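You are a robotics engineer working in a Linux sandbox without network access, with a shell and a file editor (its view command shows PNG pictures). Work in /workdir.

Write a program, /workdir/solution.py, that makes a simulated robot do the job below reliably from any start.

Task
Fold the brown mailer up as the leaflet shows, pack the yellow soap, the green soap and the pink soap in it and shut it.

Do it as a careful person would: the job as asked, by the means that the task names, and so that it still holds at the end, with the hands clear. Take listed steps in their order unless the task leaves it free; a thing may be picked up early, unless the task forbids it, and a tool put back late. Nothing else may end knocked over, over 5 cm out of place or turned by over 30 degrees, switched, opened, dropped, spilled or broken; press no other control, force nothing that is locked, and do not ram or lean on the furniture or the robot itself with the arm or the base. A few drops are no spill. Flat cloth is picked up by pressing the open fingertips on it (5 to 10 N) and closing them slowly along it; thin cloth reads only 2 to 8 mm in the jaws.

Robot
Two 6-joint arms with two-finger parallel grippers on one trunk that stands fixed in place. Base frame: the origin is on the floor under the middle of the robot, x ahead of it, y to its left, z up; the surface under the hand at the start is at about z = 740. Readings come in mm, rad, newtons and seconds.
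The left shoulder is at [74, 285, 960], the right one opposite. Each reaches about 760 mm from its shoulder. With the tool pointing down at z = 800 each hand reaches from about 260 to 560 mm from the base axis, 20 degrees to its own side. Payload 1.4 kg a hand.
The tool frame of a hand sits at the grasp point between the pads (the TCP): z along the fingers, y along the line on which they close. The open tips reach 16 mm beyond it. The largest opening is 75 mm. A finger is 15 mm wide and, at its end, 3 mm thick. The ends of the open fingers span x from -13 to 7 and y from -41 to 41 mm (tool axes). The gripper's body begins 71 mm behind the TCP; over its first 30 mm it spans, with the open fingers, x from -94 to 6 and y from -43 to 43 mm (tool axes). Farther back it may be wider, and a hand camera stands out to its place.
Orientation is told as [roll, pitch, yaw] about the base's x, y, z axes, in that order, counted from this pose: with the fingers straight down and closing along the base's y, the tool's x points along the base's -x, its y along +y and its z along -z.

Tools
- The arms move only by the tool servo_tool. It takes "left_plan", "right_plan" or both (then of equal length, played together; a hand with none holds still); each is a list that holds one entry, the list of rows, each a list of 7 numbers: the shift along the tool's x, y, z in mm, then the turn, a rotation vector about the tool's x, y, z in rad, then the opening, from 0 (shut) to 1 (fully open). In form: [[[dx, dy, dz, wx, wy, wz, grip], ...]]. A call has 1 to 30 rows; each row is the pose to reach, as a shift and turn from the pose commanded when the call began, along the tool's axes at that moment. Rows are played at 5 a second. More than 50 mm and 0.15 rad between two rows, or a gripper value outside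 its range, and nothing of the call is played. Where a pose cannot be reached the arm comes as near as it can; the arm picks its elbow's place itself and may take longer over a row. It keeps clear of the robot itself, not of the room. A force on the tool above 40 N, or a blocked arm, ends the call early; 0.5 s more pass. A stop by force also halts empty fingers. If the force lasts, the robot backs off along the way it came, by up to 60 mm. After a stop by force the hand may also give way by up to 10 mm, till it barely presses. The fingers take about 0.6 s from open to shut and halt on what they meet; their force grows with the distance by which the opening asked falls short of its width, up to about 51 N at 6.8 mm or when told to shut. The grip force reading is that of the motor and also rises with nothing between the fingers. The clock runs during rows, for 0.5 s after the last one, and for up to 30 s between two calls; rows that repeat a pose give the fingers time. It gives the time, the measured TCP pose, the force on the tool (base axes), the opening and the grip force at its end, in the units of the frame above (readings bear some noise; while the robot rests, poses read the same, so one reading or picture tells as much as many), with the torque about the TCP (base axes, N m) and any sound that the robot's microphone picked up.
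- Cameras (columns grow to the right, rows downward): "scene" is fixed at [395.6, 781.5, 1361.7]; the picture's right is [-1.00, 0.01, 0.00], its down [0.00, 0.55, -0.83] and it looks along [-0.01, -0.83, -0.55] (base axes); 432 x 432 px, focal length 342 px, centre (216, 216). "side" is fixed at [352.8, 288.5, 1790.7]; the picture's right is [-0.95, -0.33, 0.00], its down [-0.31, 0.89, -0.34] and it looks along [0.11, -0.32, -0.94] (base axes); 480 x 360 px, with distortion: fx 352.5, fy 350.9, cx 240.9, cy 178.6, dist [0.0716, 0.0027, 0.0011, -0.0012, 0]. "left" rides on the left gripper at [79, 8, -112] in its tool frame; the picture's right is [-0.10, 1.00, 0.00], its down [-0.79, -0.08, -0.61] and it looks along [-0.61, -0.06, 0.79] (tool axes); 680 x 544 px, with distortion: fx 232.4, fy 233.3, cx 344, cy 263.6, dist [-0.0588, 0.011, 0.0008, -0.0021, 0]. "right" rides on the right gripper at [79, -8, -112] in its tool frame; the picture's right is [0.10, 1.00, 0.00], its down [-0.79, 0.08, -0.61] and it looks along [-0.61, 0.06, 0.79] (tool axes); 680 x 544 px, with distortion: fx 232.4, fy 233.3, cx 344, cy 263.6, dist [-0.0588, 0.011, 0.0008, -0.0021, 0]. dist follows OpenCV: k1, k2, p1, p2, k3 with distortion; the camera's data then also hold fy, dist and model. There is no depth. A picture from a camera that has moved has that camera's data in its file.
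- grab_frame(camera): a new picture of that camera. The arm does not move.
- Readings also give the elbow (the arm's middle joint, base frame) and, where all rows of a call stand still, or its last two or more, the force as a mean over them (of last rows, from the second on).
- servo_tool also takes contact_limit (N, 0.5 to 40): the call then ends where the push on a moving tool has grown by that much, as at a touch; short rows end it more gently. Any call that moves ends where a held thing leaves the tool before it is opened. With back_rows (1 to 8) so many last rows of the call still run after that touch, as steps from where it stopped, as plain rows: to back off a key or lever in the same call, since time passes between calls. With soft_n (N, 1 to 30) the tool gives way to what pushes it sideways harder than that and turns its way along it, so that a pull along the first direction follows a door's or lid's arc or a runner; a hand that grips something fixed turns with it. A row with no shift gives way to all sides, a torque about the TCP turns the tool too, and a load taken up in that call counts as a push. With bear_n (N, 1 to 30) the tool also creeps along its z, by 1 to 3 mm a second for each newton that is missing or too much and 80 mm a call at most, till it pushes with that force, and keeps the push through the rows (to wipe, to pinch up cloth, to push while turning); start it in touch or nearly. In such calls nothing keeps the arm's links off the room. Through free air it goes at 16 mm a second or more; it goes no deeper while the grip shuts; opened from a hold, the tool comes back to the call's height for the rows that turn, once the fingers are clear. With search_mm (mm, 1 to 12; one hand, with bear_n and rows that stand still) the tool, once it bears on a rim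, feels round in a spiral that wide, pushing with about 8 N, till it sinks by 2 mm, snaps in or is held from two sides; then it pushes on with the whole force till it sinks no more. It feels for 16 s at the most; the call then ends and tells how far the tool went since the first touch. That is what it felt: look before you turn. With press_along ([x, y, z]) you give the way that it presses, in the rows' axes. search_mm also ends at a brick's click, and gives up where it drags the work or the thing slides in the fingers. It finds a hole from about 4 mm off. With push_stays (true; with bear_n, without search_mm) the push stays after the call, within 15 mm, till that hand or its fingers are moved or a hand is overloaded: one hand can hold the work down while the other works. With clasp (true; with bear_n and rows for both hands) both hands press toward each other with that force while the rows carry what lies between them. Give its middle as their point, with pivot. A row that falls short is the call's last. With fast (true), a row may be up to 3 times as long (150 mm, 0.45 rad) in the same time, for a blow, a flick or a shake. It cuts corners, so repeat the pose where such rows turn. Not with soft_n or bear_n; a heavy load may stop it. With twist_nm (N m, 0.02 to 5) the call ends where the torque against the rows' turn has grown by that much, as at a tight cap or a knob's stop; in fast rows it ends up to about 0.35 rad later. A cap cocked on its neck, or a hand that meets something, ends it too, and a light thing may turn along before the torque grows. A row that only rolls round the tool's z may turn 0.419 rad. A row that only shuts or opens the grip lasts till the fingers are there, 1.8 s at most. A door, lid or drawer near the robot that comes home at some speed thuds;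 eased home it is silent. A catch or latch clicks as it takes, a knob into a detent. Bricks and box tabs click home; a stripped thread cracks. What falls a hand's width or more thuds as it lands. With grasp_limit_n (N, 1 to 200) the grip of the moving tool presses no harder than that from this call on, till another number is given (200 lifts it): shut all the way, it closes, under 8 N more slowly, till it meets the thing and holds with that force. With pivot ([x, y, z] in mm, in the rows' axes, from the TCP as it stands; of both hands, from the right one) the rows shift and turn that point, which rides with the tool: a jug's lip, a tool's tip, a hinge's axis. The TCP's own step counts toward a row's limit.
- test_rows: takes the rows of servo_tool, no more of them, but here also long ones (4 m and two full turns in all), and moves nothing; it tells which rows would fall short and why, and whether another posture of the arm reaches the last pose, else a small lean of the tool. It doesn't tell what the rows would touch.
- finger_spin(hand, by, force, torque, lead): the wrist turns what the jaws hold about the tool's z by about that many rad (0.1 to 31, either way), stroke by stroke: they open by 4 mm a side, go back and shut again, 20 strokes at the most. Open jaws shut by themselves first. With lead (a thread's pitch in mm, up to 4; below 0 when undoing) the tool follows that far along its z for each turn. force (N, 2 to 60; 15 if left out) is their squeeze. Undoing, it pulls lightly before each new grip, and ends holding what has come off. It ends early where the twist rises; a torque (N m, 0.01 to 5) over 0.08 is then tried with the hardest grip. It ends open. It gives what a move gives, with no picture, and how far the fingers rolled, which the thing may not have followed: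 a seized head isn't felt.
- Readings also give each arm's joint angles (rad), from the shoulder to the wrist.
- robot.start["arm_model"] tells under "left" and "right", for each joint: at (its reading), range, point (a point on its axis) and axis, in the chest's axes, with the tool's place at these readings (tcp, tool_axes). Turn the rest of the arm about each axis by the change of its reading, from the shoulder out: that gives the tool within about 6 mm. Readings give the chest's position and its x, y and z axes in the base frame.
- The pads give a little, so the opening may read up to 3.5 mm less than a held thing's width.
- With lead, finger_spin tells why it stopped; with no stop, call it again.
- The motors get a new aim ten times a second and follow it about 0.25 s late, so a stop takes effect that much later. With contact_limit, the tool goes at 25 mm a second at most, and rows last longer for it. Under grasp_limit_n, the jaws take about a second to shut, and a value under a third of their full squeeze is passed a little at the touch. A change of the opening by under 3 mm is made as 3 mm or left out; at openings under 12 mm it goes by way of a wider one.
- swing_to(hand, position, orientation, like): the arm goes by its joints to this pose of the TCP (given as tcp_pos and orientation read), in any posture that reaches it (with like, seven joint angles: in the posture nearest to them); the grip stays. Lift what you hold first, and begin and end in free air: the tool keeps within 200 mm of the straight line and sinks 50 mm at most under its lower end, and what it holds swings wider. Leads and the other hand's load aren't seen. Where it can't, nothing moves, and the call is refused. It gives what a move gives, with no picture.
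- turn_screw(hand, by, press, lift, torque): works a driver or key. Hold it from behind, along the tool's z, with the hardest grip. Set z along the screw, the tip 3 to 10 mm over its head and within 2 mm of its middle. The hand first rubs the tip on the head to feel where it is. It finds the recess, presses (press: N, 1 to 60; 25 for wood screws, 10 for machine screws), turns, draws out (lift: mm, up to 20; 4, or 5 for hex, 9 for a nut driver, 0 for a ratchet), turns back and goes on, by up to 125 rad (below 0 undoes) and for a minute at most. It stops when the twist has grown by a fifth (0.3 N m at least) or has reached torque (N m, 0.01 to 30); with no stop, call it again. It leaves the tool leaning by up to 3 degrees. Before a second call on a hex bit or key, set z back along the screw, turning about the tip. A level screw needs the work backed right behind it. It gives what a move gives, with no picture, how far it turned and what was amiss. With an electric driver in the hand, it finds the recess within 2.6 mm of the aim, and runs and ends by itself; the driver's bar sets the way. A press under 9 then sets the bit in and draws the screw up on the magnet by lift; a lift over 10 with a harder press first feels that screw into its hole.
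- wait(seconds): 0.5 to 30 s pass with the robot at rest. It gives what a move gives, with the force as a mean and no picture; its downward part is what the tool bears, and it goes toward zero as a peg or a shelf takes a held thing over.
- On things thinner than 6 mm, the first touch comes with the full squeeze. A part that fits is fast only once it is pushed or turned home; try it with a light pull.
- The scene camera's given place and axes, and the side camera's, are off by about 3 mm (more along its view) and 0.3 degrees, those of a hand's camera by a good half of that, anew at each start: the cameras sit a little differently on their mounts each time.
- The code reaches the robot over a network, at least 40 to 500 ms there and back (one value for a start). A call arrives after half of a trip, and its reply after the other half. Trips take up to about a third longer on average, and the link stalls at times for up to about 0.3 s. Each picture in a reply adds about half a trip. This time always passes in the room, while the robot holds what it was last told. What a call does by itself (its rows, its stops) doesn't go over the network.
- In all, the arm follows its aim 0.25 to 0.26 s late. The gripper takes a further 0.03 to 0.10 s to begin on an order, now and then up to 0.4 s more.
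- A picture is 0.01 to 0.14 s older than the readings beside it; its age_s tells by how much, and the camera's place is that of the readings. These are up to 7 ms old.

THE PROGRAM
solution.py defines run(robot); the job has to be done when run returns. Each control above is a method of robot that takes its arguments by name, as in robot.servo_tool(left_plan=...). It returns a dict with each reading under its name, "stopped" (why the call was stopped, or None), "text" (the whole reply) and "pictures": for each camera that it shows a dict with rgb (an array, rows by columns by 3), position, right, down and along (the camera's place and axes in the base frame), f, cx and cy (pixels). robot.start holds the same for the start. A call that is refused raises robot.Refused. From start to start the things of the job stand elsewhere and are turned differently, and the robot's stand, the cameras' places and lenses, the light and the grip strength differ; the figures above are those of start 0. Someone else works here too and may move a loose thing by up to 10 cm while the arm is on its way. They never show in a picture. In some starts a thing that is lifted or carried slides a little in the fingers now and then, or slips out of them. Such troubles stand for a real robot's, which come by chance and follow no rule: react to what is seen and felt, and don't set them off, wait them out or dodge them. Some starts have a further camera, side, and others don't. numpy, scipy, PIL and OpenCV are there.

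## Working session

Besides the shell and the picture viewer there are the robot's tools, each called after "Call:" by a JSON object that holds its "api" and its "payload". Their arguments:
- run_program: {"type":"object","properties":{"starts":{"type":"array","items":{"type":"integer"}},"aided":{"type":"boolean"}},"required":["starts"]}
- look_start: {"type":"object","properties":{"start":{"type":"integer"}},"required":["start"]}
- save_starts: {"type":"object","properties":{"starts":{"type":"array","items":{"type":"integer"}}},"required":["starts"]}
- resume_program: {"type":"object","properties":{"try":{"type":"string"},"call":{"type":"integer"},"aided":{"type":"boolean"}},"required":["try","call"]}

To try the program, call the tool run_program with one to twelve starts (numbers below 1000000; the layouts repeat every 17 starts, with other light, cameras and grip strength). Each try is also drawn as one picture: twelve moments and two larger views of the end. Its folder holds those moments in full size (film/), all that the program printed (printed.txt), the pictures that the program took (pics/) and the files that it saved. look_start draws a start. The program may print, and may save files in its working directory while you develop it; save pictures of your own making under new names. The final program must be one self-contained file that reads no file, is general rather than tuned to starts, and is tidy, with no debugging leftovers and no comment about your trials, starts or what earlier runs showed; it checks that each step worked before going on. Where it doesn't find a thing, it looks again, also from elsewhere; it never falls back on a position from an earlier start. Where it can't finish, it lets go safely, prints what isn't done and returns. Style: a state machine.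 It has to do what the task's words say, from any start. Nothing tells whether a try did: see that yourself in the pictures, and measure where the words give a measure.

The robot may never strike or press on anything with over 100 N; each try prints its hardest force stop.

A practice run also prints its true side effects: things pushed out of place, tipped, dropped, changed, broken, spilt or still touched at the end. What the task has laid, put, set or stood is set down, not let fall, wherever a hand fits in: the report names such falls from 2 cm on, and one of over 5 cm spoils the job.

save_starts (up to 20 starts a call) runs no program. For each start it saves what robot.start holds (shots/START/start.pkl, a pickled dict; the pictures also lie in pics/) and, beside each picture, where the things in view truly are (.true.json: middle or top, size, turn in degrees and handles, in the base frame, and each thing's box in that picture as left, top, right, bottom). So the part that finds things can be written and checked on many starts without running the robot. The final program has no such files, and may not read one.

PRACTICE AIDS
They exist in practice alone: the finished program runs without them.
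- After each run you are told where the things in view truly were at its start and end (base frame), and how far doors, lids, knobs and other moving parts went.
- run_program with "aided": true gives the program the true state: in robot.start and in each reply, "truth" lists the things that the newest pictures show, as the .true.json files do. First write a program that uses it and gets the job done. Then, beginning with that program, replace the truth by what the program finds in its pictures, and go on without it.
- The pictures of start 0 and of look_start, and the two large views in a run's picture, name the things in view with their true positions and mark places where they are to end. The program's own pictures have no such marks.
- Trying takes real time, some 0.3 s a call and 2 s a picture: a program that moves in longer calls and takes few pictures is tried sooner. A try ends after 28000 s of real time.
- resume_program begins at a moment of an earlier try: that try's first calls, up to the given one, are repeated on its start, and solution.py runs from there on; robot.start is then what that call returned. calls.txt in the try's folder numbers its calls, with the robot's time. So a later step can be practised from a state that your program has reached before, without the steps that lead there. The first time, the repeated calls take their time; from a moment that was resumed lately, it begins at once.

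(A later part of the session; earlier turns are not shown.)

```bash
cd /workdir; ls; ls dev; cat dev/job.py
```

```text
dev
pics
runs
shots
solution.py
start0
tmp
tools.py
__pycache__
clear.pkl
core.py
dbg.py
dry.py
exp.py
job.py
lab.py
last.sh
model.py
outline.py
plan.py
show.py
st_a.pkl
st_b.pkl
st_c.pkl
st_d.pkl
st_e.pkl
t1.py
t2.py
t3.py
t4.py
t5.py
t6.py
track.py
from lab import *
HAND={1:'right',-1:'left'}
def side(s,T):
    """A pose that was laid out for the right hand, mirrored for the left if s<0."""
    if isinstance(T,list): return [side(s,t) for t in T]
    return T if s>0 else np.diag([-1.,1,1,1])@T@np.diag([1.,-1,1,1])
def up(T,dz,dx=0,dy=0): return pose(None,(dx,dy,dz))@T
FWD=(0,-1,0); OUT=(1,0,0)
def pad(w): return vec(1.5,-w/2,18)       # tip of the outer finger of the right hand, camera to the front
class Job(Lab):
    def __init__(s,robot):
        super().__init__(robot); s.data=[]; s.dry=getattr(robot,'dry',False); s.robot.job=s
    def mv(s,sd,T,grip=None,step=45,turn=0.14,**k):
        return s.to(HAND[sd],side(sd,T),grip=None if grip is None else grip/75,step=step,turn=turn,**k)
    def here(s,sd): return side(sd,inv(s.M)@s.fix[HAND[sd]]@s.cmd[HAND[sd]])
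    def real(s,sd): return side(sd,inv(s.M)@s.fix[HAND[sd]]@s.tcp(HAND[sd]))
    def expect(s,**k):
        if s.dry:
            for n,v in k.items(): s.ang[IDX[n]]=rad(v)
    def note(s,tag):
        if s.dry: s.robot.tag=tag
        else: log(f"== {tag} t={s.last['time_s']:.0f} call={s.calls-1}")
    def look(s,sd,tag='',big=False,tip=TIP):
        if s.dry: return
        h=HAND[sd]; v=s.view(h); before=s.fix[h].copy()
        r=fit([v],s.M,s.ang,np.zeros(6),np.zeros(NH),[[5,5,5,.06,.06,.06] if big else [3,3,3,.025,.025,.025]],(24,16,10,6,4,3) if big else (12,8,5,3))
        s.fix[h]=v.fix; s.keep(v)
        pickle.dump(dict(h=h,cam=v.cam,hands=s.hands(),before=before,M=s.M,ang=s.ang,truth=s.truth,tag=tag),open(f'd{s.n-1:02d}.pkl','wb'))
        log(f'v{s.n-1:02d}',tag,h[0],apply(s.real(sd),tip),'F',s.M[:3,:3].T@s.force(h),f'w{s.width(h):.0f}',f"hit{r['hit'].sum()/max(1,r['seen'].sum()):.2f}",'d',np.linalg.norm(r['x'][-6:-3]).round(1),s.ts())
    def stay(s,t):
        if not s.dry: s.wait(t)
    # ---- holding
    def pinpose(s,x,y,tilt=30): return tipose([x,y,1.5],lean(180,tilt),OUT,vec(5,0,17))
    def pin(s,sd,x,y,w=60,depth=11,tilt=30,via=[]):
        T=s.pinpose(x,y,tilt)
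        s.mv(sd,via+[up(T,14)],grip=w)
        s.mv(sd,up(T,-depth),step=9)
    def unpin(s,sd,dz=16): return [up(s.real(sd),dz)]
    def drag(s,sd,goal):
        """The hand is pinning lightly: slide the blank to goal."""
        h=HAND[sd]; want=goal@inv(s.M)@s.fix[h]@s.tcp(h); want=inv(s.fix[h])@want
        press=s.cmd[h][2,3]-s.tcp(h)[2,3]
        s.go(h,up(want,press),step=20,turn=0.08)
        if s.dry: s.M=goal
    # ---- walls
    def pry(s,sd,y,hinge_x=95,L=48.2,to=54,name=None):
        P=lambda x,z: tipose([x,y,z],lean(180,10),FWD,pad(30))
        x0=hinge_x+L
        s.mv(sd,P(x0+5,25),grip=30); s.look(sd,'pry',tip=pad(30))
        s.mv(sd,[P(x0+4,4),P(x0+4,-4),P(x0-15,-4)],step=7)
        s.mv(sd,[P(hinge_x+(L-16)*np.cos(rad(a)),(L-3.5)*np.sin(rad(a))-1) for a in np.arange(0,to+1,4.5)],step=8)
        s.look(sd,'pried',tip=pad(30))
        s.mv(sd,up(s.real(sd),8,22))
    def rod(s,e,a,x,r=45,off=0,tilt=56,az=180):
        p=apply(hinge((0,e*51.5,0),e*EX,rad(a)),(x,e*(51.5+r),-off))
        return tipose(p,lean(az,tilt),FWD)
    def raise_wall(s,sd,e):
        w='back' if e>0 else 'front'; ear=w[0]+'earR'
        s.pry(sd,e*72); s.expect(**{ear:20})
        R=lambda *a,**k: s.rod(e,*a,r=30 if e>0 else 40,**k)
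        s.mv(sd,[up(R(0,165),25)],grip=0); s.look(sd,'rod')
        s.mv(sd,[R(0,155,off=-2),R(0,104,off=-2)],step=12); s.expect(**{ear:35})
        s.mv(sd,[R(a,x,off=o) for a,x,o in ((12,98,0),(25,88,3),(40,80,5),(55,78,7),(70,78,8),(85,78,8))],step=12)
        s.expect(**{w:80,ear:15}); s.look(sd,w+' up'); s.stay(2)
        s.mv(sd,[R(85,160,off=12)]); s.expect(**{w:43}); s.look(sd,w+' set')
    def overfold(s,sd,e,to=150):
        w='back' if e>0 else 'front'
        R=lambda *a,**k: s.rod(e,*a,r=45,**k)
        s.mv(sd,[R(25,175,off=6)],grip=0); s.look(sd,'rod')
        s.mv(sd,[R(25,78,off=6)]+[R(a,76,off=6) for a in np.arange(45,to+1,15)],step=14)
        s.expect(**{w:to}); s.look(sd,w+' over'); s.stay(6)
        s.mv(sd,[R(a,76,off=6) for a in np.arange(to,74,-15)]+[R(75,175,off=10)],step=25); s.expect(**{w:90}); s.look(sd,w+' set')
    def start(s):
        s.note('start')
        s.rows({h:s.path(h,tool([300,sg*300,940]),step=45) for h,sg in (('left',1),('right',-1))})
        s.mv(-1,up(s.pinpose(0,0),90)); s.look(-1,'first',True)
        s.pin(-1,0,0,75,5)
        s.drag(-1,pose(rotv(EZ*rad(-90)),(s.M[0,3]-5,10,741.5))); s.look(-1,'dragged',True)
    def back1(s):
        s.note('back1')
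        s.pin(-1,60,70,via=s.unpin(-1)); s.look(-1,'pinned')
        s.mv(1,tipose([150,72,90],x=FWD)); s.look(1,'first',True)
        s.pry(1,72); s.expect(bearR=20)
        s.pin(-1,70,-15,50,via=s.unpin(-1),tilt=35)
    def lift(s,sd,e):
        w='back' if e>0 else 'front'; ear=w[0]+'earR'; s.note(w+' lift')
        R=lambda *a,**k: s.rod(e,*a,r=30 if e>0 else 40,**k)
        s.mv(sd,[up(R(0,165),25)],grip=0); s.look(sd,'rod')
        s.mv(sd,[R(0,155,off=-2),R(0,104,off=-2)],step=12); s.expect(**{ear:35})
        s.mv(sd,[R(a,x,off=o) for a,x,o in ((12,98,0),(25,88,3),(40,80,5),(55,78,7),(70,78,8),(85,78,8))],step=12)
        s.expect(**{w:80,ear:15}); s.look(sd,w+' up'); s.stay(2)
        s.mv(sd,[R(85,170,off=12)]); s.expect(**{w:43}); s.look(sd,w+' set')
    def front1(s):
        s.note('front1')
        s.pin(-1,60,-70,via=s.unpin(-1))
        s.mv(1,[tipose([175,0,50],lean(180,30),FWD)])
        s.pry(1,-72); s.expect(fearR=20)
        s.pin(-1,70,10,50,via=s.unpin(-1),tilt=35)
    def walls2(s):
        s.note('walls2')
        s.pin(-1,200,0,75,via=s.unpin(-1,25),depth=13); s.look(-1,'pin2')
        s.overfold(1,1); s.note('front2'); s.mv(1,s.rod(-1,25,185)); s.overfold(1,-1)
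```

```bash
cd /workdir; cat dev/core.py; cat dev/lab.py
```

```text
import copy
import numpy as np, cv2
from scipy.spatial.transform import Rotation as Rot

R_DOWN = np.diag([-1.0, 1.0, -1.0])
EX, EY, EZ = np.eye(3)
rad, deg = np.radians, np.degrees

def vec(*a): return np.array(a, float)
def unit(v): return np.asarray(v, float) / np.linalg.norm(v)
def rotv(w):
    return cv2.Rodrigues(np.asarray(w, float).reshape(3))[0]
def logr(R): return Rot.from_matrix(R).as_rotvec()
def pose(R=None, p=(0, 0, 0)):
    T = np.eye(4)
    if R is not None: T[:3, :3] = R
    T[:3, 3] = p
    return T
def inv(T): return pose(T[:3, :3].T, -T[:3, :3].T @ T[:3, 3])
def apply(T, P): return np.asarray(P, float) @ T[:3, :3].T + T[:3, 3]
def hinge(point, axis, ang):
    R = rotv(np.asarray(axis, float) * ang)
    return pose(R, np.asarray(point, float) - R @ np.asarray(point, float))
def from_rpy(o): return Rot.from_euler('xyz', o).as_matrix() @ R_DOWN
def to_rpy(R): return Rot.from_matrix(R @ R_DOWN.T).as_euler('xyz')
def between(A, B, t):
    return pose(A[:3, :3] @ rotv(t * logr(A[:3, :3].T @ B[:3, :3])), A[:3, 3] + t * (B[:3, 3] - A[:3, 3]))
def gap(A, B):
    return np.linalg.norm(A[:3, 3] - B[:3, 3]), np.linalg.norm(logr(A[:3, :3].T @ B[:3, :3]))

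class Kin:
    USED = [0, 1, 3, 4, 5, 6]
    def __init__(s, m, chest=(0, 0, 960)):
        u = s.USED
        s.at = np.array(m['at'])[u]; s.lo, s.hi = np.array(m['range'])[u].T
        s.pt = np.array(m['point'])[u] + chest
        s.ax = np.array([unit(a) for a in np.array(m['axis'])[u]])
        U, _, V = np.linalg.svd(np.array(m['tool_axes']).T)
        s.T0 = pose(U @ V, np.array(m['tcp']) + chest)
    def chain(s, q):
        T = np.eye(4); P = []; A = []
        for i in range(6):
            P.append(apply(T, s.pt[i])); A.append(T[:3, :3] @ s.ax[i])
            T = T @ hinge(s.pt[i], s.ax[i], q[i] - s.at[i])
        return T @ s.T0, np.array(P), np.array(A)
    def fk(s, q): return s.chain(q)[0]
    def ik(s, goal, q0, n=40):
        q = np.array(q0, float)
        for _ in range(n):
            T, P, A = s.chain(q)
            e = np.r_[goal[:3, 3] - T[:3, 3], 200 * logr(goal[:3, :3] @ T[:3, :3].T)]
            if np.linalg.norm(e) < 0.2: break
            J = np.vstack([np.cross(A, T[:3, 3] - P).T, 200 * A.T])
            d = np.linalg.solve(J.T @ J + 100 * np.eye(6), J.T @ e)
            q = np.clip(q + d * min(1, 0.4 / np.abs(d).max()), s.lo, s.hi)
        return q, np.linalg.norm(e)

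def arm_ik(side, T):
    """Joint angles for a tool pose, and the least margin (rad) to a joint limit; None if out of reach."""
    sg = 1.0 if side == 'left' else -1.0
    x, z = T[:3, 0], T[:3, 2]
    w = T[:3, 3] - 44.0 * x - 166.3 * z - vec(60, 300 * sg, 960)
    az = np.arctan2(w[1], w[0])
    er, et = vec(np.cos(az), np.sin(az), 0), vec(-np.sin(az), np.cos(az), 0)
    d = unit(vec(z @ er, z[2]))
    r, h = np.hypot(w[0], w[1]) - 20 - 74 * d[0], w[2] - 74 * d[1]
    L1, L2, off = 264.0, np.hypot(245, 60), np.arctan2(60, 245)
    D = np.hypot(r, h)
    if D > L1 + L2 - 1 or D < 60: return None, -1.0
    up = np.arctan2(h, r) + np.arccos((L1**2 + D**2 - L2**2) / (2 * L1 * D))
    inner = np.arccos((L1**2 + L2**2 - D**2) / (2 * L1 * L2))
    q2, q3 = np.pi / 2 - up, np.pi - inner + off
    q4 = (np.pi / 2 - q2 - q3) - np.arctan2(d[1], d[0])
    q4 = (q4 + np.pi) % (2 * np.pi) - np.pi
    lean = np.arcsin(np.clip(z @ et, -1, 1))
    a5 = -d[1] * er + d[0] * EZ
    roll = np.arctan2(np.cross(-a5, x) @ z, -a5 @ x)
    q = vec(-sg * az, q2, q3, q4, np.pi / 2 + sg * lean, -sg * roll)
    lo, hi = vec(-2.58, -1.53, 0.035, -1.535, 0.035, -2.059), vec(3.02, 2.06, 3.05, 1.535, 3.106, 2.059)
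    return q, float(min((q - lo).min(), (hi - q).min(), q3 - off))

SIDES = ('left', 'right')

def arm_balls(side, T, width=75.0):
    """The arm as balls (x, y, z, radius), or None if the pose is out of reach."""
    q, _ = arm_ik(side, T)
    if q is None: return None
    sg = 1.0 if side == 'left' else -1.0
    er = vec(np.cos(q[0]), -sg * np.sin(q[0]), 0)
    elbow = vec(60, 300 * sg, 960) + 20 * er + 264 * (np.sin(q[1]) * er + np.cos(q[1]) * EZ)
    a = np.pi / 2 - q[1] - q[2] - q[3]
    d = np.cos(a) * er + np.sin(a) * EZ
    wrist = apply(T, (-44, 0, -166.3)); knee = wrist - 74 * d
    out = np.cos(a) * EZ - np.sin(a) * er
    w = width / 2
    hand = [(-44, 0, -115, 35), (88, 8 * sg, -118, 21), (35, 0, -120, 12)]
    for s in (-1, 1):
        hand += [(0, s * w, 6, 12), (-10, s * (w + 4), -16, 18), (-22, s * (w + 10), -42, 24), (-72, s * (w + 8), -62, 20),
                 (-72, s * 22, -78, 28), (-14, s * 22, -78, 28)]
    hand = np.array(hand, float); hand[:, :3] = apply(T, hand[:, :3])
    arm = [(*wrist, 37), (*(wrist + 66 * out), 37), (*(wrist + 33 * out), 37), (*knee, 53)]
    arm += [(*(knee + t * (elbow - knee)), 40) for t in (0.25, 0.5, 0.75)]
    return np.vstack([hand, arm])

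def body_gap(A):
    """How far the balls keep from the plate that carries the arms."""
    if A is None: return -999.0
    d = np.maximum(np.abs(A[:, :3] - (0, 0, 866)) - (146, 420, 26), 0)
    return float((np.linalg.norm(d, axis=1) - A[:, 3]).min())

def balls_gap(A, B):
    if A is None or B is None: return -999.0
    return float((np.linalg.norm(A[:, None, :3] - B[None, :, :3], axis=2) - A[:, None, 3] - B[None, :, 3]).min())

class Cam:
    def __init__(s, d):
        s.rgb = d.get('rgb'); s.p = np.array(d['position'], float)
        U, _, V = np.linalg.svd(np.array([d['right'], d['down'], d['along']], float).T)
        s.R = U @ V
        s.f = vec(d['f'], d.get('fy', d['f'])); s.c = vec(d['cx'], d['cy'])
        s.dist = np.array(d.get('dist', [0] * 5), float)
    def placed(s, T):
        c = copy.copy(s); c.R, c.p = T[:3, :3].copy(), T[:3, 3].copy()
        return c
    def project(s, P):
        Q = (np.asarray(P, float) - s.p) @ s.R
        z = np.maximum(Q[..., 2], 1e-3)
        x, y = Q[..., 0] / z, Q[..., 1] / z
        k1, k2, p1, p2, k3 = s.dist
        r2 = np.minimum(x * x + y * y, 9)
        k = 1 + r2 * (k1 + r2 * (k2 + r2 * k3))
        return np.stack([x * k + 2 * p1 * x * y + p2 * (r2 + 2 * x * x), y * k + p1 * (r2 + 2 * y * y) + 2 * p2 * x * y], -1) * s.f + s.c
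    def rays(s, uv):
        K = np.array([[s.f[0], 0, s.c[0]], [0, s.f[1], s.c[1]], [0, 0, 1]])
        n = cv2.undistortPointsIter(np.asarray(uv, float).reshape(-1, 1, 2), K, s.dist, None, None, (3, 20, 1e-6)).reshape(-1, 2)
        return np.c_[n, np.ones(len(n))] @ s.R.T
    def on_plane(s, uv, z):
        d = s.rays(uv)
        return s.p + d * ((z - s.p[2]) / d[:, 2:])

class Rig:
    def __init__(s, robot):
        s.robot = robot; s.take(robot.start)
        s.cmd = {h: s.tcp(h) for h in SIDES}
        s.grip = {h: min(1.0, s.last[h + '_gripper_width'] / 74.9) for h in SIDES}
    def take(s, r):
        if 'left_tcp_pos' in r: s.last = r
        if 'truth' in r: s.truth = {t['name'].replace('brown mailer ', ''): t for t in r['truth']}
        return r
    def tcp(s, h): return pose(from_rpy(s.last[h + '_orientation']), s.last[h + '_tcp_pos'])
    def force(s, h): return np.array(s.last.get(h + '_mean force', s.last[h + '_wrist_force']))
    def width(s, h): return s.last[h + '_gripper_width']
    def wait(s, t=0.5): return s.take(s.robot.wait(seconds=t))
    def snap(s, name): return Cam(s.take(s.robot.grab_frame(camera=name))['pictures'][name])
    def swing(s, h, T):
        q, _ = arm_ik(h, T)
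        r = s.take(s.robot.swing_to(hand=h, position=T[:3, 3].tolist(), orientation=to_rpy(T[:3, :3]).tolist(), like=np.insert(q, 2, 0).tolist()))
        s.cmd[h] = T.copy()
        return r
    def rows(s, plans, **kw):
        n = max(len(p) for p in plans.values())
        for k in range(0, n, 30):
            args = {}
            for h, p in plans.items():
                p = (p + [p[-1]] * n)[k:min(n, k + 30)]
                B = inv(s.cmd[h])
                args[h + '_plan'] = [[[*map(float, (B @ T)[:3, 3]), *map(float, logr((B @ T)[:3, :3])), float(g)] for T, g in p]]
            r = s.take(s.robot.servo_tool(**args, **kw))
            for h, p in plans.items():
                s.cmd[h], s.grip[h] = p[min(len(p), k + 30) - 1]
                if r['stopped'] or h + ' hand out of reach' in r['text']: s.cmd[h] = s.tcp(h)
            if r['stopped'] or 'hand out of reach' in r['text']: break
        return r
    def path(s, h, goals, grip=None, step=30.0, turn=0.13, hold=0):
        g = s.grip[h] if grip is None else grip
        out = []; A = s.cmd[h]
        for B in (goals if isinstance(goals, list) else [goals]):
            d, a = gap(A, B)
            n = max(1, int(np.ceil(max(d / step, a / turn) - 1e-6)))
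            out += [(between(A, B, (i + 1) / n), g) for i in range(n)]
            A = B
        return out + [out[-1]] * hold
    def go(s, h, goals, grip=None, step=30.0, turn=0.13, hold=0, **kw):
        return s.rows({h: s.path(h, goals, grip, step, turn, hold)}, **kw)
    def jaws(s, h, g, **kw): return s.rows({h: [(s.cmd[h], g)]}, **kw)

def tool(p, z=(0, 0, -1), x=(-1, 0, 0)):
    z = unit(z); x = np.asarray(x, float); x = unit(x - (x @ z) * z)
    return pose(np.c_[x, np.cross(z, x), z], p)
from dbg import *
TIP=vec(1.5,0,18)
def tipose(p,z=(0,0,-1),x=(0,-1,0),tip=TIP):
    T=tool(p,z,x); T[:3,3]-=T[:3,:3]@tip; return T
def lean(az,tilt):
    """tool z that points down, tilted by tilt degrees toward azimuth az (box frame, 0=+X, 90=+Y)"""
    return vec(np.sin(rad(tilt))*np.cos(rad(az)),np.sin(rad(tilt))*np.sin(rad(az)),-np.cos(rad(tilt)))
class Lab(Rig):
    def __init__(s,robot):
        s.ang=np.zeros(NH); s.M=None; s.n=0; s.calls=0
        super().__init__(robot); s.fix={h:np.eye(4) for h in SIDES}; s.shots=[]; s.mount={h:nominal_mount(h) for h in SIDES}
    def take(s,r):
        super().take(r); s.calls+=1
        for line in r['text'].split('\n'):
            if not line.startswith(('left_','right_','time_s','chest','taken','left joints allow','right joints allow')) or 'short' in line: log('   >',line)
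        if 'truth' in r:
            T,s.ang=true_state(s.truth,s.ang)
            if T is not None: s.M=T
        return r
    def dump(s,name):
        pickle.dump((s.cmd,s.grip,s.fix,s.ang,s.M,s.mount,s.calls),open(f'/workdir/dev/st_{name}.pkl','wb')); log('DUMP',name,'call',s.calls-1+getattr(s,'c0',0))
    def load(s,name): s.mleft=s.mright=1; s.cmd,s.grip,s.fix,s.ang,s.M,s.mount,s.calls=pickle.load(open(f'/workdir/dev/st_{name}.pkl','rb'))
    def W(s,h,T): return [s.W(h,t) for t in T] if isinstance(T,list) else inv(s.fix[h])@s.M@T
    def where(s,h,tip=TIP): return apply(inv(s.M)@s.fix[h]@s.tcp(h),tip)
    def hands(s): return {h:(s.tcp(h),s.width(h),s.fix[h]) for h in SIDES}
    def to(s,h,T,**k):
        G=s.W(h,T)
        for t in (G if isinstance(G,list) else [G]):
            if arm_ik(h,t)[1]<0: log('  unreachable',h,apply(inv(s.M),t[:3,3]),arm_ik(h,t))
        r=s.go(h,G,**k)
        return r
    def view(s,name):
        c=s.snap(name)
        if name in SIDES:
            if s.width(name)>74 and not getattr(s,'m'+name,0):
                m,q=find_mount(name,c,s.width(name)); log('  mount',name,m[:3,3],round(q,2))
                if q>.6: s.mount[name]=m; setattr(s,'m'+name,1)
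            c=c.placed(s.tcp(name)@s.mount[name])
        return View(c,s.hands(),name if name in SIDES else None,s.fix.get(name))
    def calib(s,h,big=False):
        v=s.view(h)
        r=fit([v],s.M,s.ang,np.zeros(6),np.zeros(NH),[[5,5,5,.06,.06,.06] if big else [3,3,3,.025,.025,.025]],(24,16,10,6,4,3) if big else (12,8,5,3))
        s.fix[h]=v.fix
        log('  calib',h,r['x'][-6:-3],deg(r['x'][-3:]),'hit',r['hit'].sum().round(),'/',r['seen'].sum())
        s.keep(v); return v
    def keep(s,v):
        imsave(f'v{s.n:02d}.png',overlay(v,s.M,s.ang,1)); s.n+=1
    def pic(s,*names):
        for n in names: s.keep(s.view(n))
    def say(s,tag,*hs):
        log(tag,' '.join(f"{h[0]}:{s.where(h)} F{s.M[:3,:3].T@s.force(h)} w{s.width(h):.1f}" for h in hs),'|',tstr(s.truth))
    def pin(s,h,p,z=(0,0,-1),x=(0,-1,0),n=8):
        s.to(h,tipose([p[0],p[1],6],z,x),grip=0)
        kw={} 
        r=s.rows({h:[(s.cmd[h],0)]*8},bear_n=n,push_stays=True,press_along=(s.cmd[h][:3,:3].T@vec(0,0,-1)).tolist())
        s.cmd[h]=s.tcp(h)
        return r
    def ts(s): return ' '.join(x for x in tstr(s.truth).split() if not x.endswith('=0') and not x.endswith('=-0'))
    def rep(s,tag,h,tip=TIP):
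        s.calib(h); log(tag,h[0],s.where(h,tip),'F',s.M[:3,:3].T@s.force(h),'w',s.width(h),s.ts())
    def park(s,h):
        sg=1 if h=='left' else -1
        s.go(h,tool([300,330*sg,960],x=(-1,0,0)),step=45)
M0=pose(rotv(EZ*rad(-105)),(371,-9,741.5))
def check(L,R,wl=0,wr=30,M=M0):
    A=arm_balls('left',M@L,wl); print('L',deg(arm_ik('left',M@L)[1]),[(round(deg(arm_ik('right',M@r)[1])),round(balls_gap(A,arm_balls('right',M@r,wr))),round(body_gap(arm_balls('right',M@r,wr)))) for r in R])
```

```bash
cd /workdir; cat dev/model.py; cat dev/track.py; cat dev/dbg.py
```

```text
from core import *
from scipy.spatial import ConvexHull

HALF = 1.5          # half the card's thickness

def _mirror(pts): return pts + [(-x, y) for x, y in reversed(pts)]
def _panels():
    tuck = [(83, 214.1), (83, 251), (81.3, 259.4), (76.6, 266.6), (69.4, 271.3), (61, 273)]
    P = {'base': (None, None, None, [(98.3, -51.5), (98.3, 51.5), (-98.3, 51.5), (-98.3, -51.5)]),
         'front': ('base', (0, -51.5), (-1, 0), _mirror([(95, -51.5), (95, -115.5), (12, -115.5), (10, -109), (5, -104.8)])),
         'back': ('base', (0, 51.5), (1, 0), _mirror([(95, 51.5), (95, 114.8)])),
         'lid': ('back', (0, 114.8), (1, 0), _mirror([(86.5, 114.8), (86.5, 214.1)])),
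         'tuck': ('lid', (0, 214.1), (1, 0), _mirror(tuck))}
    ear = [(95, 55.5), (139, 55.5), (143.2, 60), (143.2, 97), (117.5, 111.5), (95, 112.8)]
    wing = [(86.5, 117.7), (95, 118.7), (103, 121.3), (112, 126.5), (122, 135), (132, 147), (141, 160), (141, 189.5), (86.5, 209)]
    for s, k in ((-1, 'L'), (1, 'R')):
        side = lambda pts, f=1: [(s * x, f * y) for x, y in pts]
        both = lambda pts: side(pts) + side(pts[::-1], -1)
        ax = (0, -s)
        P['fear' + k] = ('front', (s * 95, 0), ax, side(ear, -1))
        P['bear' + k] = ('back', (s * 95, 0), ax, side(ear))
        P['wing' + k] = ('lid', (s * 86.5, 0), ax, side(wing))
        P['outer' + k] = ('base', (s * 98.3, 0), ax, both([(98.3, 53.4), (161.3, 53.4)]))
        P['top' + k] = ('outer' + k, (s * 161.3, 0), ax, both([(161.3, 49.4), (168.1, 49.2)]))
        P['inner' + k] = ('top' + k, (s * 168.1, 0), ax, both([(168.1, 49.2), (230.5, 46.6)]))
    return P

PANELS = _panels()
NAMES = list(PANELS)
IDX = {n: i for i, n in enumerate(NAMES)}
PARENT = [IDX.get(PANELS[n][0], -1) for n in NAMES]
PIVOT = np.array([(*(PANELS[n][1] or (0, 0)), 0) for n in NAMES], float)
AXIS = np.array([(*(PANELS[n][2] or (0, 0)), 0) for n in NAMES], float)
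POLY = [np.array([(x, y, 0) for x, y in PANELS[n][3]], float) for n in NAMES]
MOVES = np.eye(len(NAMES), dtype=bool)      # MOVES[i, j]: hinge j moves panel i
for _i, _p in enumerate(PARENT):
    if _p >= 0: MOVES[_i] |= MOVES[_p]
ATLAS = np.full((840, 1000), 255, np.uint8)  # panel number at each half millimetre of the flat blank
for _i, _p in enumerate(POLY):
    cv2.fillPoly(ATLAS, [np.round((_p[:, :2] + (250, 130)) * 32).astype(np.int32)], _i, shift=4)

def panel_at(P):
    u = np.clip(np.round((P[..., 0] + 250) * 2), 0, 999).astype(int)
    v = np.clip(np.round((P[..., 1] + 130) * 2), 0, 839).astype(int)
    return ATLAS[v, u]

def _samples(step=4.0):
    """Points on the panels' rims: place, outward normal, panel, and the hinge it lies on (0 for a cut edge)."""
    out = []
    for i, poly in enumerate(POLY):
        for a, b in zip(poly, np.roll(poly, -1, 0)):
            n = max(1, int(round(np.linalg.norm(b - a) / step)))
            o = np.cross(unit(b - a), EZ)
            if panel_at((a + b) / 2 - o) != i: o = -o
            for t in (np.arange(n) + 0.5) / n:
                p = a + t * (b - a); j = int(panel_at(p + 1.2 * o))
                if j == 255 or (PARENT[j] != i and PARENT[i] != j): out.append((*p, *o, i, 0))
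                elif PARENT[j] == i: out.append((*p, *o, i, j))
    for s in (-1, 1):
        for y in (-7, -2.4, 2.4, 7):
            out += [(s * 89.2, y, 0, s, 0, 0, 0, 0), (s * 94.2, y, 0, -s, 0, 0, 0, 0)]
        out += [(s * 91.7, 11, 0, 0, -1, 0, 0, 0), (s * 91.7, -11, 0, 0, 1, 0, 0, 0)]
    out = np.array(out)
    return out[:, :3], out[:, 3:6], out[:, 6].astype(int), out[:, 7].astype(int)
RIM_P, RIM_OUT, RIM_PANEL, RIM_HINGE = _samples()

def frames(T, ang):
    F = [T]
    for i in range(1, len(NAMES)):
        F.append(F[PARENT[i]] @ hinge(PIVOT[i], AXIS[i], ang[i]))
    return np.array(F)

def cast(F, eye, P):
    """For rays from eye through P: the nearest panel met (-1: none) and where (1 = at P)."""
    R, t = F[:, :3, :3], F[:, :3, 3]
    e = np.einsum('kji,kj->ki', R, eye - t)
    d = np.einsum('kji,nj->kni', R, P - eye)
    s = -e[:, None, 2] / np.where(np.abs(d[..., 2]) < 1e-9, 1e-9, d[..., 2])
    hit = (panel_at(e[:, None] + s[..., None] * d) == np.arange(len(F))[:, None]) & (s > 0)
    return np.where(hit, s, np.inf)

def hand_parts(width):
    """Convex pieces of a gripper, as corner points in its tool frame."""
    box = lambda x, y, z: np.array([(a, b, c) for a in x for b in y for c in z], float)
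    ring = lambda r, z: np.array([(-44 + r * np.cos(a), r * np.sin(a), c) for a in np.arange(12) * np.pi / 6 for c in z])
    parts = []
    for s in (-1, 1):
        w = s * width / 2
        neck = box((-25.5, 6.8), (w, w + 7.2 * s), [-12])
        parts.append(np.vstack([box((-3.5, 6.5), (w, w + 2.2 * s), [16.5]), box((-13, 6.6), (w, w + 4 * s), [6]), neck]))
        parts.append(np.vstack([neck, box((-55, 7), (w, w + 22 * s), [-47]), box((-62, 7), (w, w + 24 * s), [-60])]))
        parts.append(np.vstack([box((-55, -50), (w, w + 20 * s), [-46]), box((-94, -50), (w, w + 22 * s), (-58, -72))]))
        parts.append(box((-94, 7), (w - 30 * s, w + 25 * s), (-59, -73)))
    parts += [box((-94, 7), (-44, 44), (-72, -92)), ring(31, (-92, -215)), box((-20, 90), (-14, 14), (-124, -100))]
    return parts
from model import *
from scipy.ndimage import gaussian_filter1d
NH = len(NAMES)

class View:
    """A picture, with the grippers masked out; fix is the world-frame correction of the camera's pose."""
    def __init__(s, cam, hands, own=None, fix=None):
        s.cam, s.own = cam, own
        s.img = cv2.GaussianBlur(cam.rgb.astype(np.float32), (0, 0), 0.6)
        s.fix = np.eye(4) if fix is None else fix.copy()
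        s.centre = hands[own][0][:3, 3] if own else cam.p
        block = np.zeros(cam.rgb.shape[:2], np.uint8)
        for h, (T, width, fix_h) in hands.items():
            parts = hand_parts(width)
            layer = np.zeros_like(block)
            for part in (parts[:-1] if h == own else parts):
                P = apply(T if h == own else inv(s.fix) @ fix_h @ T, part)
                P = P[(P - cam.p) @ cam.R[:, 2] > 5]
                if len(P) > 2:
                    cv2.fillConvexPoly(layer, cv2.convexHull(np.clip(cam.project(P), -2000, 3000).astype(np.int32)), 1)
            block |= cv2.dilate(layer, np.ones((5, 5), np.uint8))
        s.block = block
    def eye(s): return apply(s.fix, s.cam.p)
    def project(s, P): return s.cam.project(apply(inv(s.fix), P))
    def colours(s, uv):
        uv = uv.astype(np.float32)
        return (cv2.remap(s.img, uv[..., 0], uv[..., 1], cv2.INTER_LINEAR, borderMode=cv2.BORDER_REPLICATE),
                cv2.remap(s.block, uv[..., 0], uv[..., 1], cv2.INTER_NEAREST, borderMode=cv2.BORDER_CONSTANT, borderValue=1))

def rim(view, F):
    """The cut edges that the camera should see: sample numbers, places on the near face, picture places and normals."""
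    k = np.nonzero(RIM_HINGE == 0)[0]
    eye = view.eye(); G = F[RIM_PANEL[k]]
    P = np.einsum('nij,nj->ni', G[:, :3, :3], RIM_P[k]) + G[:, :3, 3]
    out = np.einsum('nij,nj->ni', G[:, :3, :3], RIM_OUT[k]); nz = G[:, :3, 2]
    sight = eye - P; dist = np.linalg.norm(sight, axis=1); sight /= dist[:, None]
    face = (nz * sight).sum(1)
    P = P + nz * (HALF * np.sign(face))[:, None]
    hits = cast(F, eye, P); hits[RIM_PANEL[k], np.arange(len(k))] = np.inf
    uv = view.project(P)
    tg = view.project(P + np.cross(nz, out)) - uv
    scale = np.linalg.norm(tg, axis=1)
    n = np.c_[tg[:, 1], -tg[:, 0]] / np.maximum(scale, 1e-6)[:, None]
    n *= np.sign(((view.project(P + out) - uv) * n).sum(1))[:, None]
    H, W = view.block.shape
    ahead = -sight @ (view.fix[:3, :3] @ view.cam.R[:, 2])
    ok = (hits.min(0) > 1 - 1.0 / dist) & (np.abs(face) > 0.12) & (ahead > 0.4) & (scale > 0.12)
    ok &= (uv[:, 0] > 3) & (uv[:, 0] < W - 4) & (uv[:, 1] > 3) & (uv[:, 1] < H - 4)
    beyond = cast(F, eye, P + 5 * out); beyond[RIM_PANEL[k], np.arange(len(k))] = np.inf
    on_card = np.isfinite(beyond.min(0)) | (RIM_PANEL[k] == 0)
    cut_seen = (out * sight).sum(1) * view.cam.f[0] / dist * 2 * HALF > 0.8
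    return k[ok], P[ok], uv[ok], n[ok], on_card[ok], cut_seen[ok], scale[ok]

def find_edges(view, F, reach):
    k, P, uv, n, on_card, cut_seen, scale = rim(view, F)
    if len(k) == 0: return None
    s = np.arange(-reach - 4, reach + 4.01, 0.5)
    line = uv[:, None] + n[:, None] * s[None, :, None]
    tg = np.c_[-n[:, 1], n[:, 0]][:, None] * np.clip(scale, 0.6, 2)[:, None, None]
    C, blocked = view.colours(line)
    C = (C + view.colours(line + tg)[0] + view.colours(line - tg)[0]) / 3
    inside, outside = C[:, 3:-13], C[:, 13:-3]
    warm = lambda c: (c[..., 0] - c[..., 2]) / (c[..., 0] + c[..., 2] + 20)
    level = np.maximum(inside[..., 0], outside[..., 0]) + 25
    drop = -2 * gaussian_filter1d(C[..., 0] - 0.35 * C[..., 2], 1.2, axis=1, order=1)[:, 8:-8] / level
    is_card = np.clip((warm(inside) - 0.03) / 0.08, 0, 1)
    to_mat = np.clip((0.02 - np.minimum(warm(outside), warm(C[:, 16:]))) / 0.08, 0, 1)
    score = np.where(on_card[:, None], np.where(cut_seen[:, None], drop, np.abs(drop) * 0.7), np.maximum(drop, 0) * (0.4 + 1.6 * to_mat)) * is_card
    free = cv2.dilate(blocked, np.ones((1, 9), np.uint8))[:, 8:-8] == 0
    s = s[8:-8]
    peak = np.zeros_like(free); peak[:, 1:-1] = (score[:, 1:-1] >= score[:, :-2]) & (score[:, 1:-1] > score[:, 2:])
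    score = np.where(free & peak & (score > 0.02), np.sqrt(np.clip(score / 0.15, 0, 1)), 0)
    best = np.argsort(-score, axis=1)[:, :4]
    return dict(k=k, P=P, uv=uv, n=n, off=s[best], w=np.take_along_axis(score, best, 1), seen=free[:, len(s) // 2])

def shift(x, centre): return pose(rotv(x[3:]), centre + x[:3] - rotv(x[3:]) @ centre)

def fit(views, T, ang, box_sd, ang_sd, cam_sd, reaches=(16, 10, 6, 4, 3)):
    """Fits the box's pose, its hinges and the cameras to the edges; each sd is that of the prior (0: fixed)."""
    sd = np.r_[box_sd, ang_sd, np.concatenate(cam_sd)].astype(float)
    free = sd > 0
    x = np.zeros(len(sd)); T0, ang0, fix0 = T.copy(), np.array(ang, float), [v.fix.copy() for v in views]
    for reach in reaches:
        F = frames(T, ang)
        axes = np.einsum('kij,kj->ki', F[:, :3, :3], AXIS); piv = np.einsum('kij,kj->ki', F[:, :3, :3], PIVOT) + F[:, :3, 3]
        Js, offs, ws, found = [], [], [], []
        for i, v in enumerate(views):
            e = find_edges(v, F, reach); found.append(e)
            if e is None: continue
            P, n = e['P'], e['n']
            g = np.stack([((v.project(P + 0.1 * a) - e['uv']) * n).sum(1) * 10 for a in np.eye(3)], 1)
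            J = np.zeros((len(P), len(sd)))
            J[:, :3], J[:, 3:6] = g, np.cross(P - T[:3, 3], g)
            J[:, 6:6 + NH] = np.einsum('nki,ki->nk', np.cross(P[:, None] - piv, g[:, None]), axes) * MOVES[RIM_PANEL[e['k']]]
            c = 6 + NH + 6 * i
            J[:, c:c + 3], J[:, c + 3:c + 6] = -g, -np.cross(P - apply(v.fix, v.centre), g)
            Js.append(J); offs.append(e['off']); ws.append(e['w'])
        if not Js: break
        J, off, w = np.vstack(Js)[:, free], np.vstack(offs), np.vstack(ws)
        d = np.zeros(free.sum()); prior = 1 / sd[free] ** 2
        for width in np.geomspace(reach * 0.7, max(0.8, reach * 0.2), 6):
            r = off - (J @ d)[:, None]
            like = w * np.exp(-0.5 * (r / width) ** 2)
            share = like / (like.sum(1, keepdims=True) + 0.15) * w
            tot = share.sum(1); aim = (share * off).sum(1) / (tot + 1e-9)
            wt = tot / (4 * max(1.0, width / 2) ** 2)
            Hs = (J * wt[:, None]).T @ J + np.diag(prior)
            d = np.linalg.solve(Hs, J.T @ (wt * aim) - prior * x[free])
        x[free] += d
        T = shift(x[:6], T0[:3, 3]) @ T0; ang = ang0 + x[6:6 + NH]
        for i, v in enumerate(views):
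            v.fix = shift(x[6 + NH + 6 * i:][:6], apply(fix0[i], v.centre)) @ fix0[i]
    post = np.zeros(len(sd))
    if Js: post[free] = np.sqrt(np.diag(np.linalg.inv(Hs)))
    F = frames(T, ang); hit, seen = np.zeros((len(views), NH)), np.zeros((len(views), NH))
    for i, v in enumerate(views):
        e = find_edges(v, F, 3)
        if e is None: continue
        good = (e['w'] * (np.abs(e['off']) <= 1.5)).max(1)
        np.add.at(hit[i], RIM_PANEL[e['k']], good * e['seen']); np.add.at(seen[i], RIM_PANEL[e['k']], e['seen'])
    return dict(T=T, ang=ang, sd=post, hit=hit, seen=seen, x=x)

def nominal_mount(h):
    s = 1 if h == 'left' else -1
    U, _, V = np.linalg.svd(np.array([[-0.0977 * s, -0.787, -0.6092], [0.9952, -0.0771 * s, -0.0598 * s], [0, -0.6122, 0.7907]]))
    return pose(U @ V, (79, 8 * s, -112))

def find_mount(h, cam, width):
    """Where the hand camera sits on its gripper, from the outline of the open fingers; and the share of it seen."""
    zo, zi = np.arange(12, -45, -4.0), np.arange(10, -22, -4.0)
    yo = np.interp(-zo, [-12, 8, 12, 44], [2.88, 6.45, 7.25, 20.66])
    xi = vec(-9.2, -12.9, -16.3, -19.1, -21.7, -24.1, -26.5, -29.4)
    P, D, G = [], [], []
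    for s in (-1, 1):
        y = s * width / 2 - 0.2
        for z, t, dt in zip(zo, yo, np.gradient(yo, zo)): P.append((6.8, y + s * t, z)); D.append((0, s, 0)); G.append((0, s * dt, 1))
        for z, x in zip(zi, xi): P.append((x, y, z)); D.append((-1, 0, 0)); G.append((0.8, 0, 1))
        for _ in range(2): P.append((6.3, y + s * 1.1, 15.4)); D.append((0, 0, 1)); G.append((0, 1, 0))
    P, D, G = np.array(P), np.array(D), np.array(G)
    N = nominal_mount(h); cam = cam.placed(N); img = cam.rgb.astype(np.float32).sum(2); x = np.zeros(3)
    for reach in (7, 4, 2):
        cam.p = N[:3, 3] + x
        uv = cam.project(P); t = cam.project(P + 0.5 * G) - uv
        n = np.c_[t[:, 1], -t[:, 0]] / np.linalg.norm(t, axis=1)[:, None]
        n *= np.sign(((cam.project(P + 0.1 * D) - uv) * n).sum(1))[:, None]
        s = np.arange(-reach - 2, reach + 2.01, 0.1)
        L = (uv[:, None] + n[:, None] * s[None, :, None]).astype(np.float32)
        rise = gaussian_filter1d(cv2.remap(img, L[..., 0], L[..., 1], cv2.INTER_LINEAR), 7, axis=1, order=1)[:, 20:-20] * 10
        off, w = s[20:-20][rise.argmax(1)], np.clip(rise.max(1) / 40, 0, 1) ** 2
        J = -np.stack([((cam.project(P + 0.1 * a) - uv) * n).sum(1) * 10 for a in np.eye(3)], 1)
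        d = np.zeros(3)
        for soft in (3, 2, 1, 0.5, 0.5):
            ww = w / (1 + ((off - J @ d) / soft) ** 2)
            d = np.linalg.solve((J * ww[:, None]).T @ J + 0.02 * np.eye(3), J.T @ (ww * off) - 0.02 * x)
        x += d
    return pose(N[:3, :3], N[:3, 3] + x), ww.mean()
from track import *
from PIL import Image
import pickle
TN={'front wall':'front','back wall':'back','lid':'lid','tuck flap':'tuck'}
for s,k in (('left','L'),('right','R')):
    for a,b in (('front ear','fear'),('back ear','bear'),('lid wing','wing'),('outer wall','outer'),('wall top','top'),('inner wall','inner')): TN[s+' '+a]=b+k
def log(*a):
    with open('log.txt','a') as f: print(*a,file=f)
np.set_printoptions(precision=1,suppress=True,linewidth=200)
def true_state(truth,ang=None):
    ang=np.zeros(NH) if ang is None else ang.copy()
    for n,t in truth.items():
        if n in TN: ang[IDX[TN[n]]]=rad(t['now'])
    m=truth.get('brown mailer')
    T=None if m is None else pose(rotv(EZ*rad(m['yaw'])),m['centre'][:2]+[741.5 if m["centre"][2]<743 else m["centre"][2]])
    return T,ang
def tstr(truth):
    m=truth.get('brown mailer')
    return (f"box {m['centre']} yaw {m['yaw']} tilt {m['tilt']} " if m else '')+' '.join(f"{TN[n]}={t['now']:.0f}" for n,t in sorted(truth.items(),key=lambda a:IDX.get(TN.get(a[0]),0)) if n in TN)
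def astr(ang): return ' '.join(f'{n}={deg(a):.0f}' for n,a in zip(NAMES[1:],ang[1:]))
def overlay(v,T,ang,z=2):
    im=cv2.resize((255*(v.cam.rgb/255.)**.8).astype(np.uint8),None,fx=z,fy=z,interpolation=cv2.INTER_CUBIC)
    e=find_edges(v,frames(T,ang),3)
    if e is not None:
        good=(e['w']*(np.abs(e['off'])<=1.5)).max(1)
        for p,g,s in zip(e['uv'],good,e['seen']):
            if s: cv2.circle(im,tuple(np.round((p+.5)*z-.5).astype(int).tolist()),1,(0,255,0) if g>0.3 else (255,0,0),-1)
    return im
def imsave(p,i): Image.fromarray(i).save(p)
```

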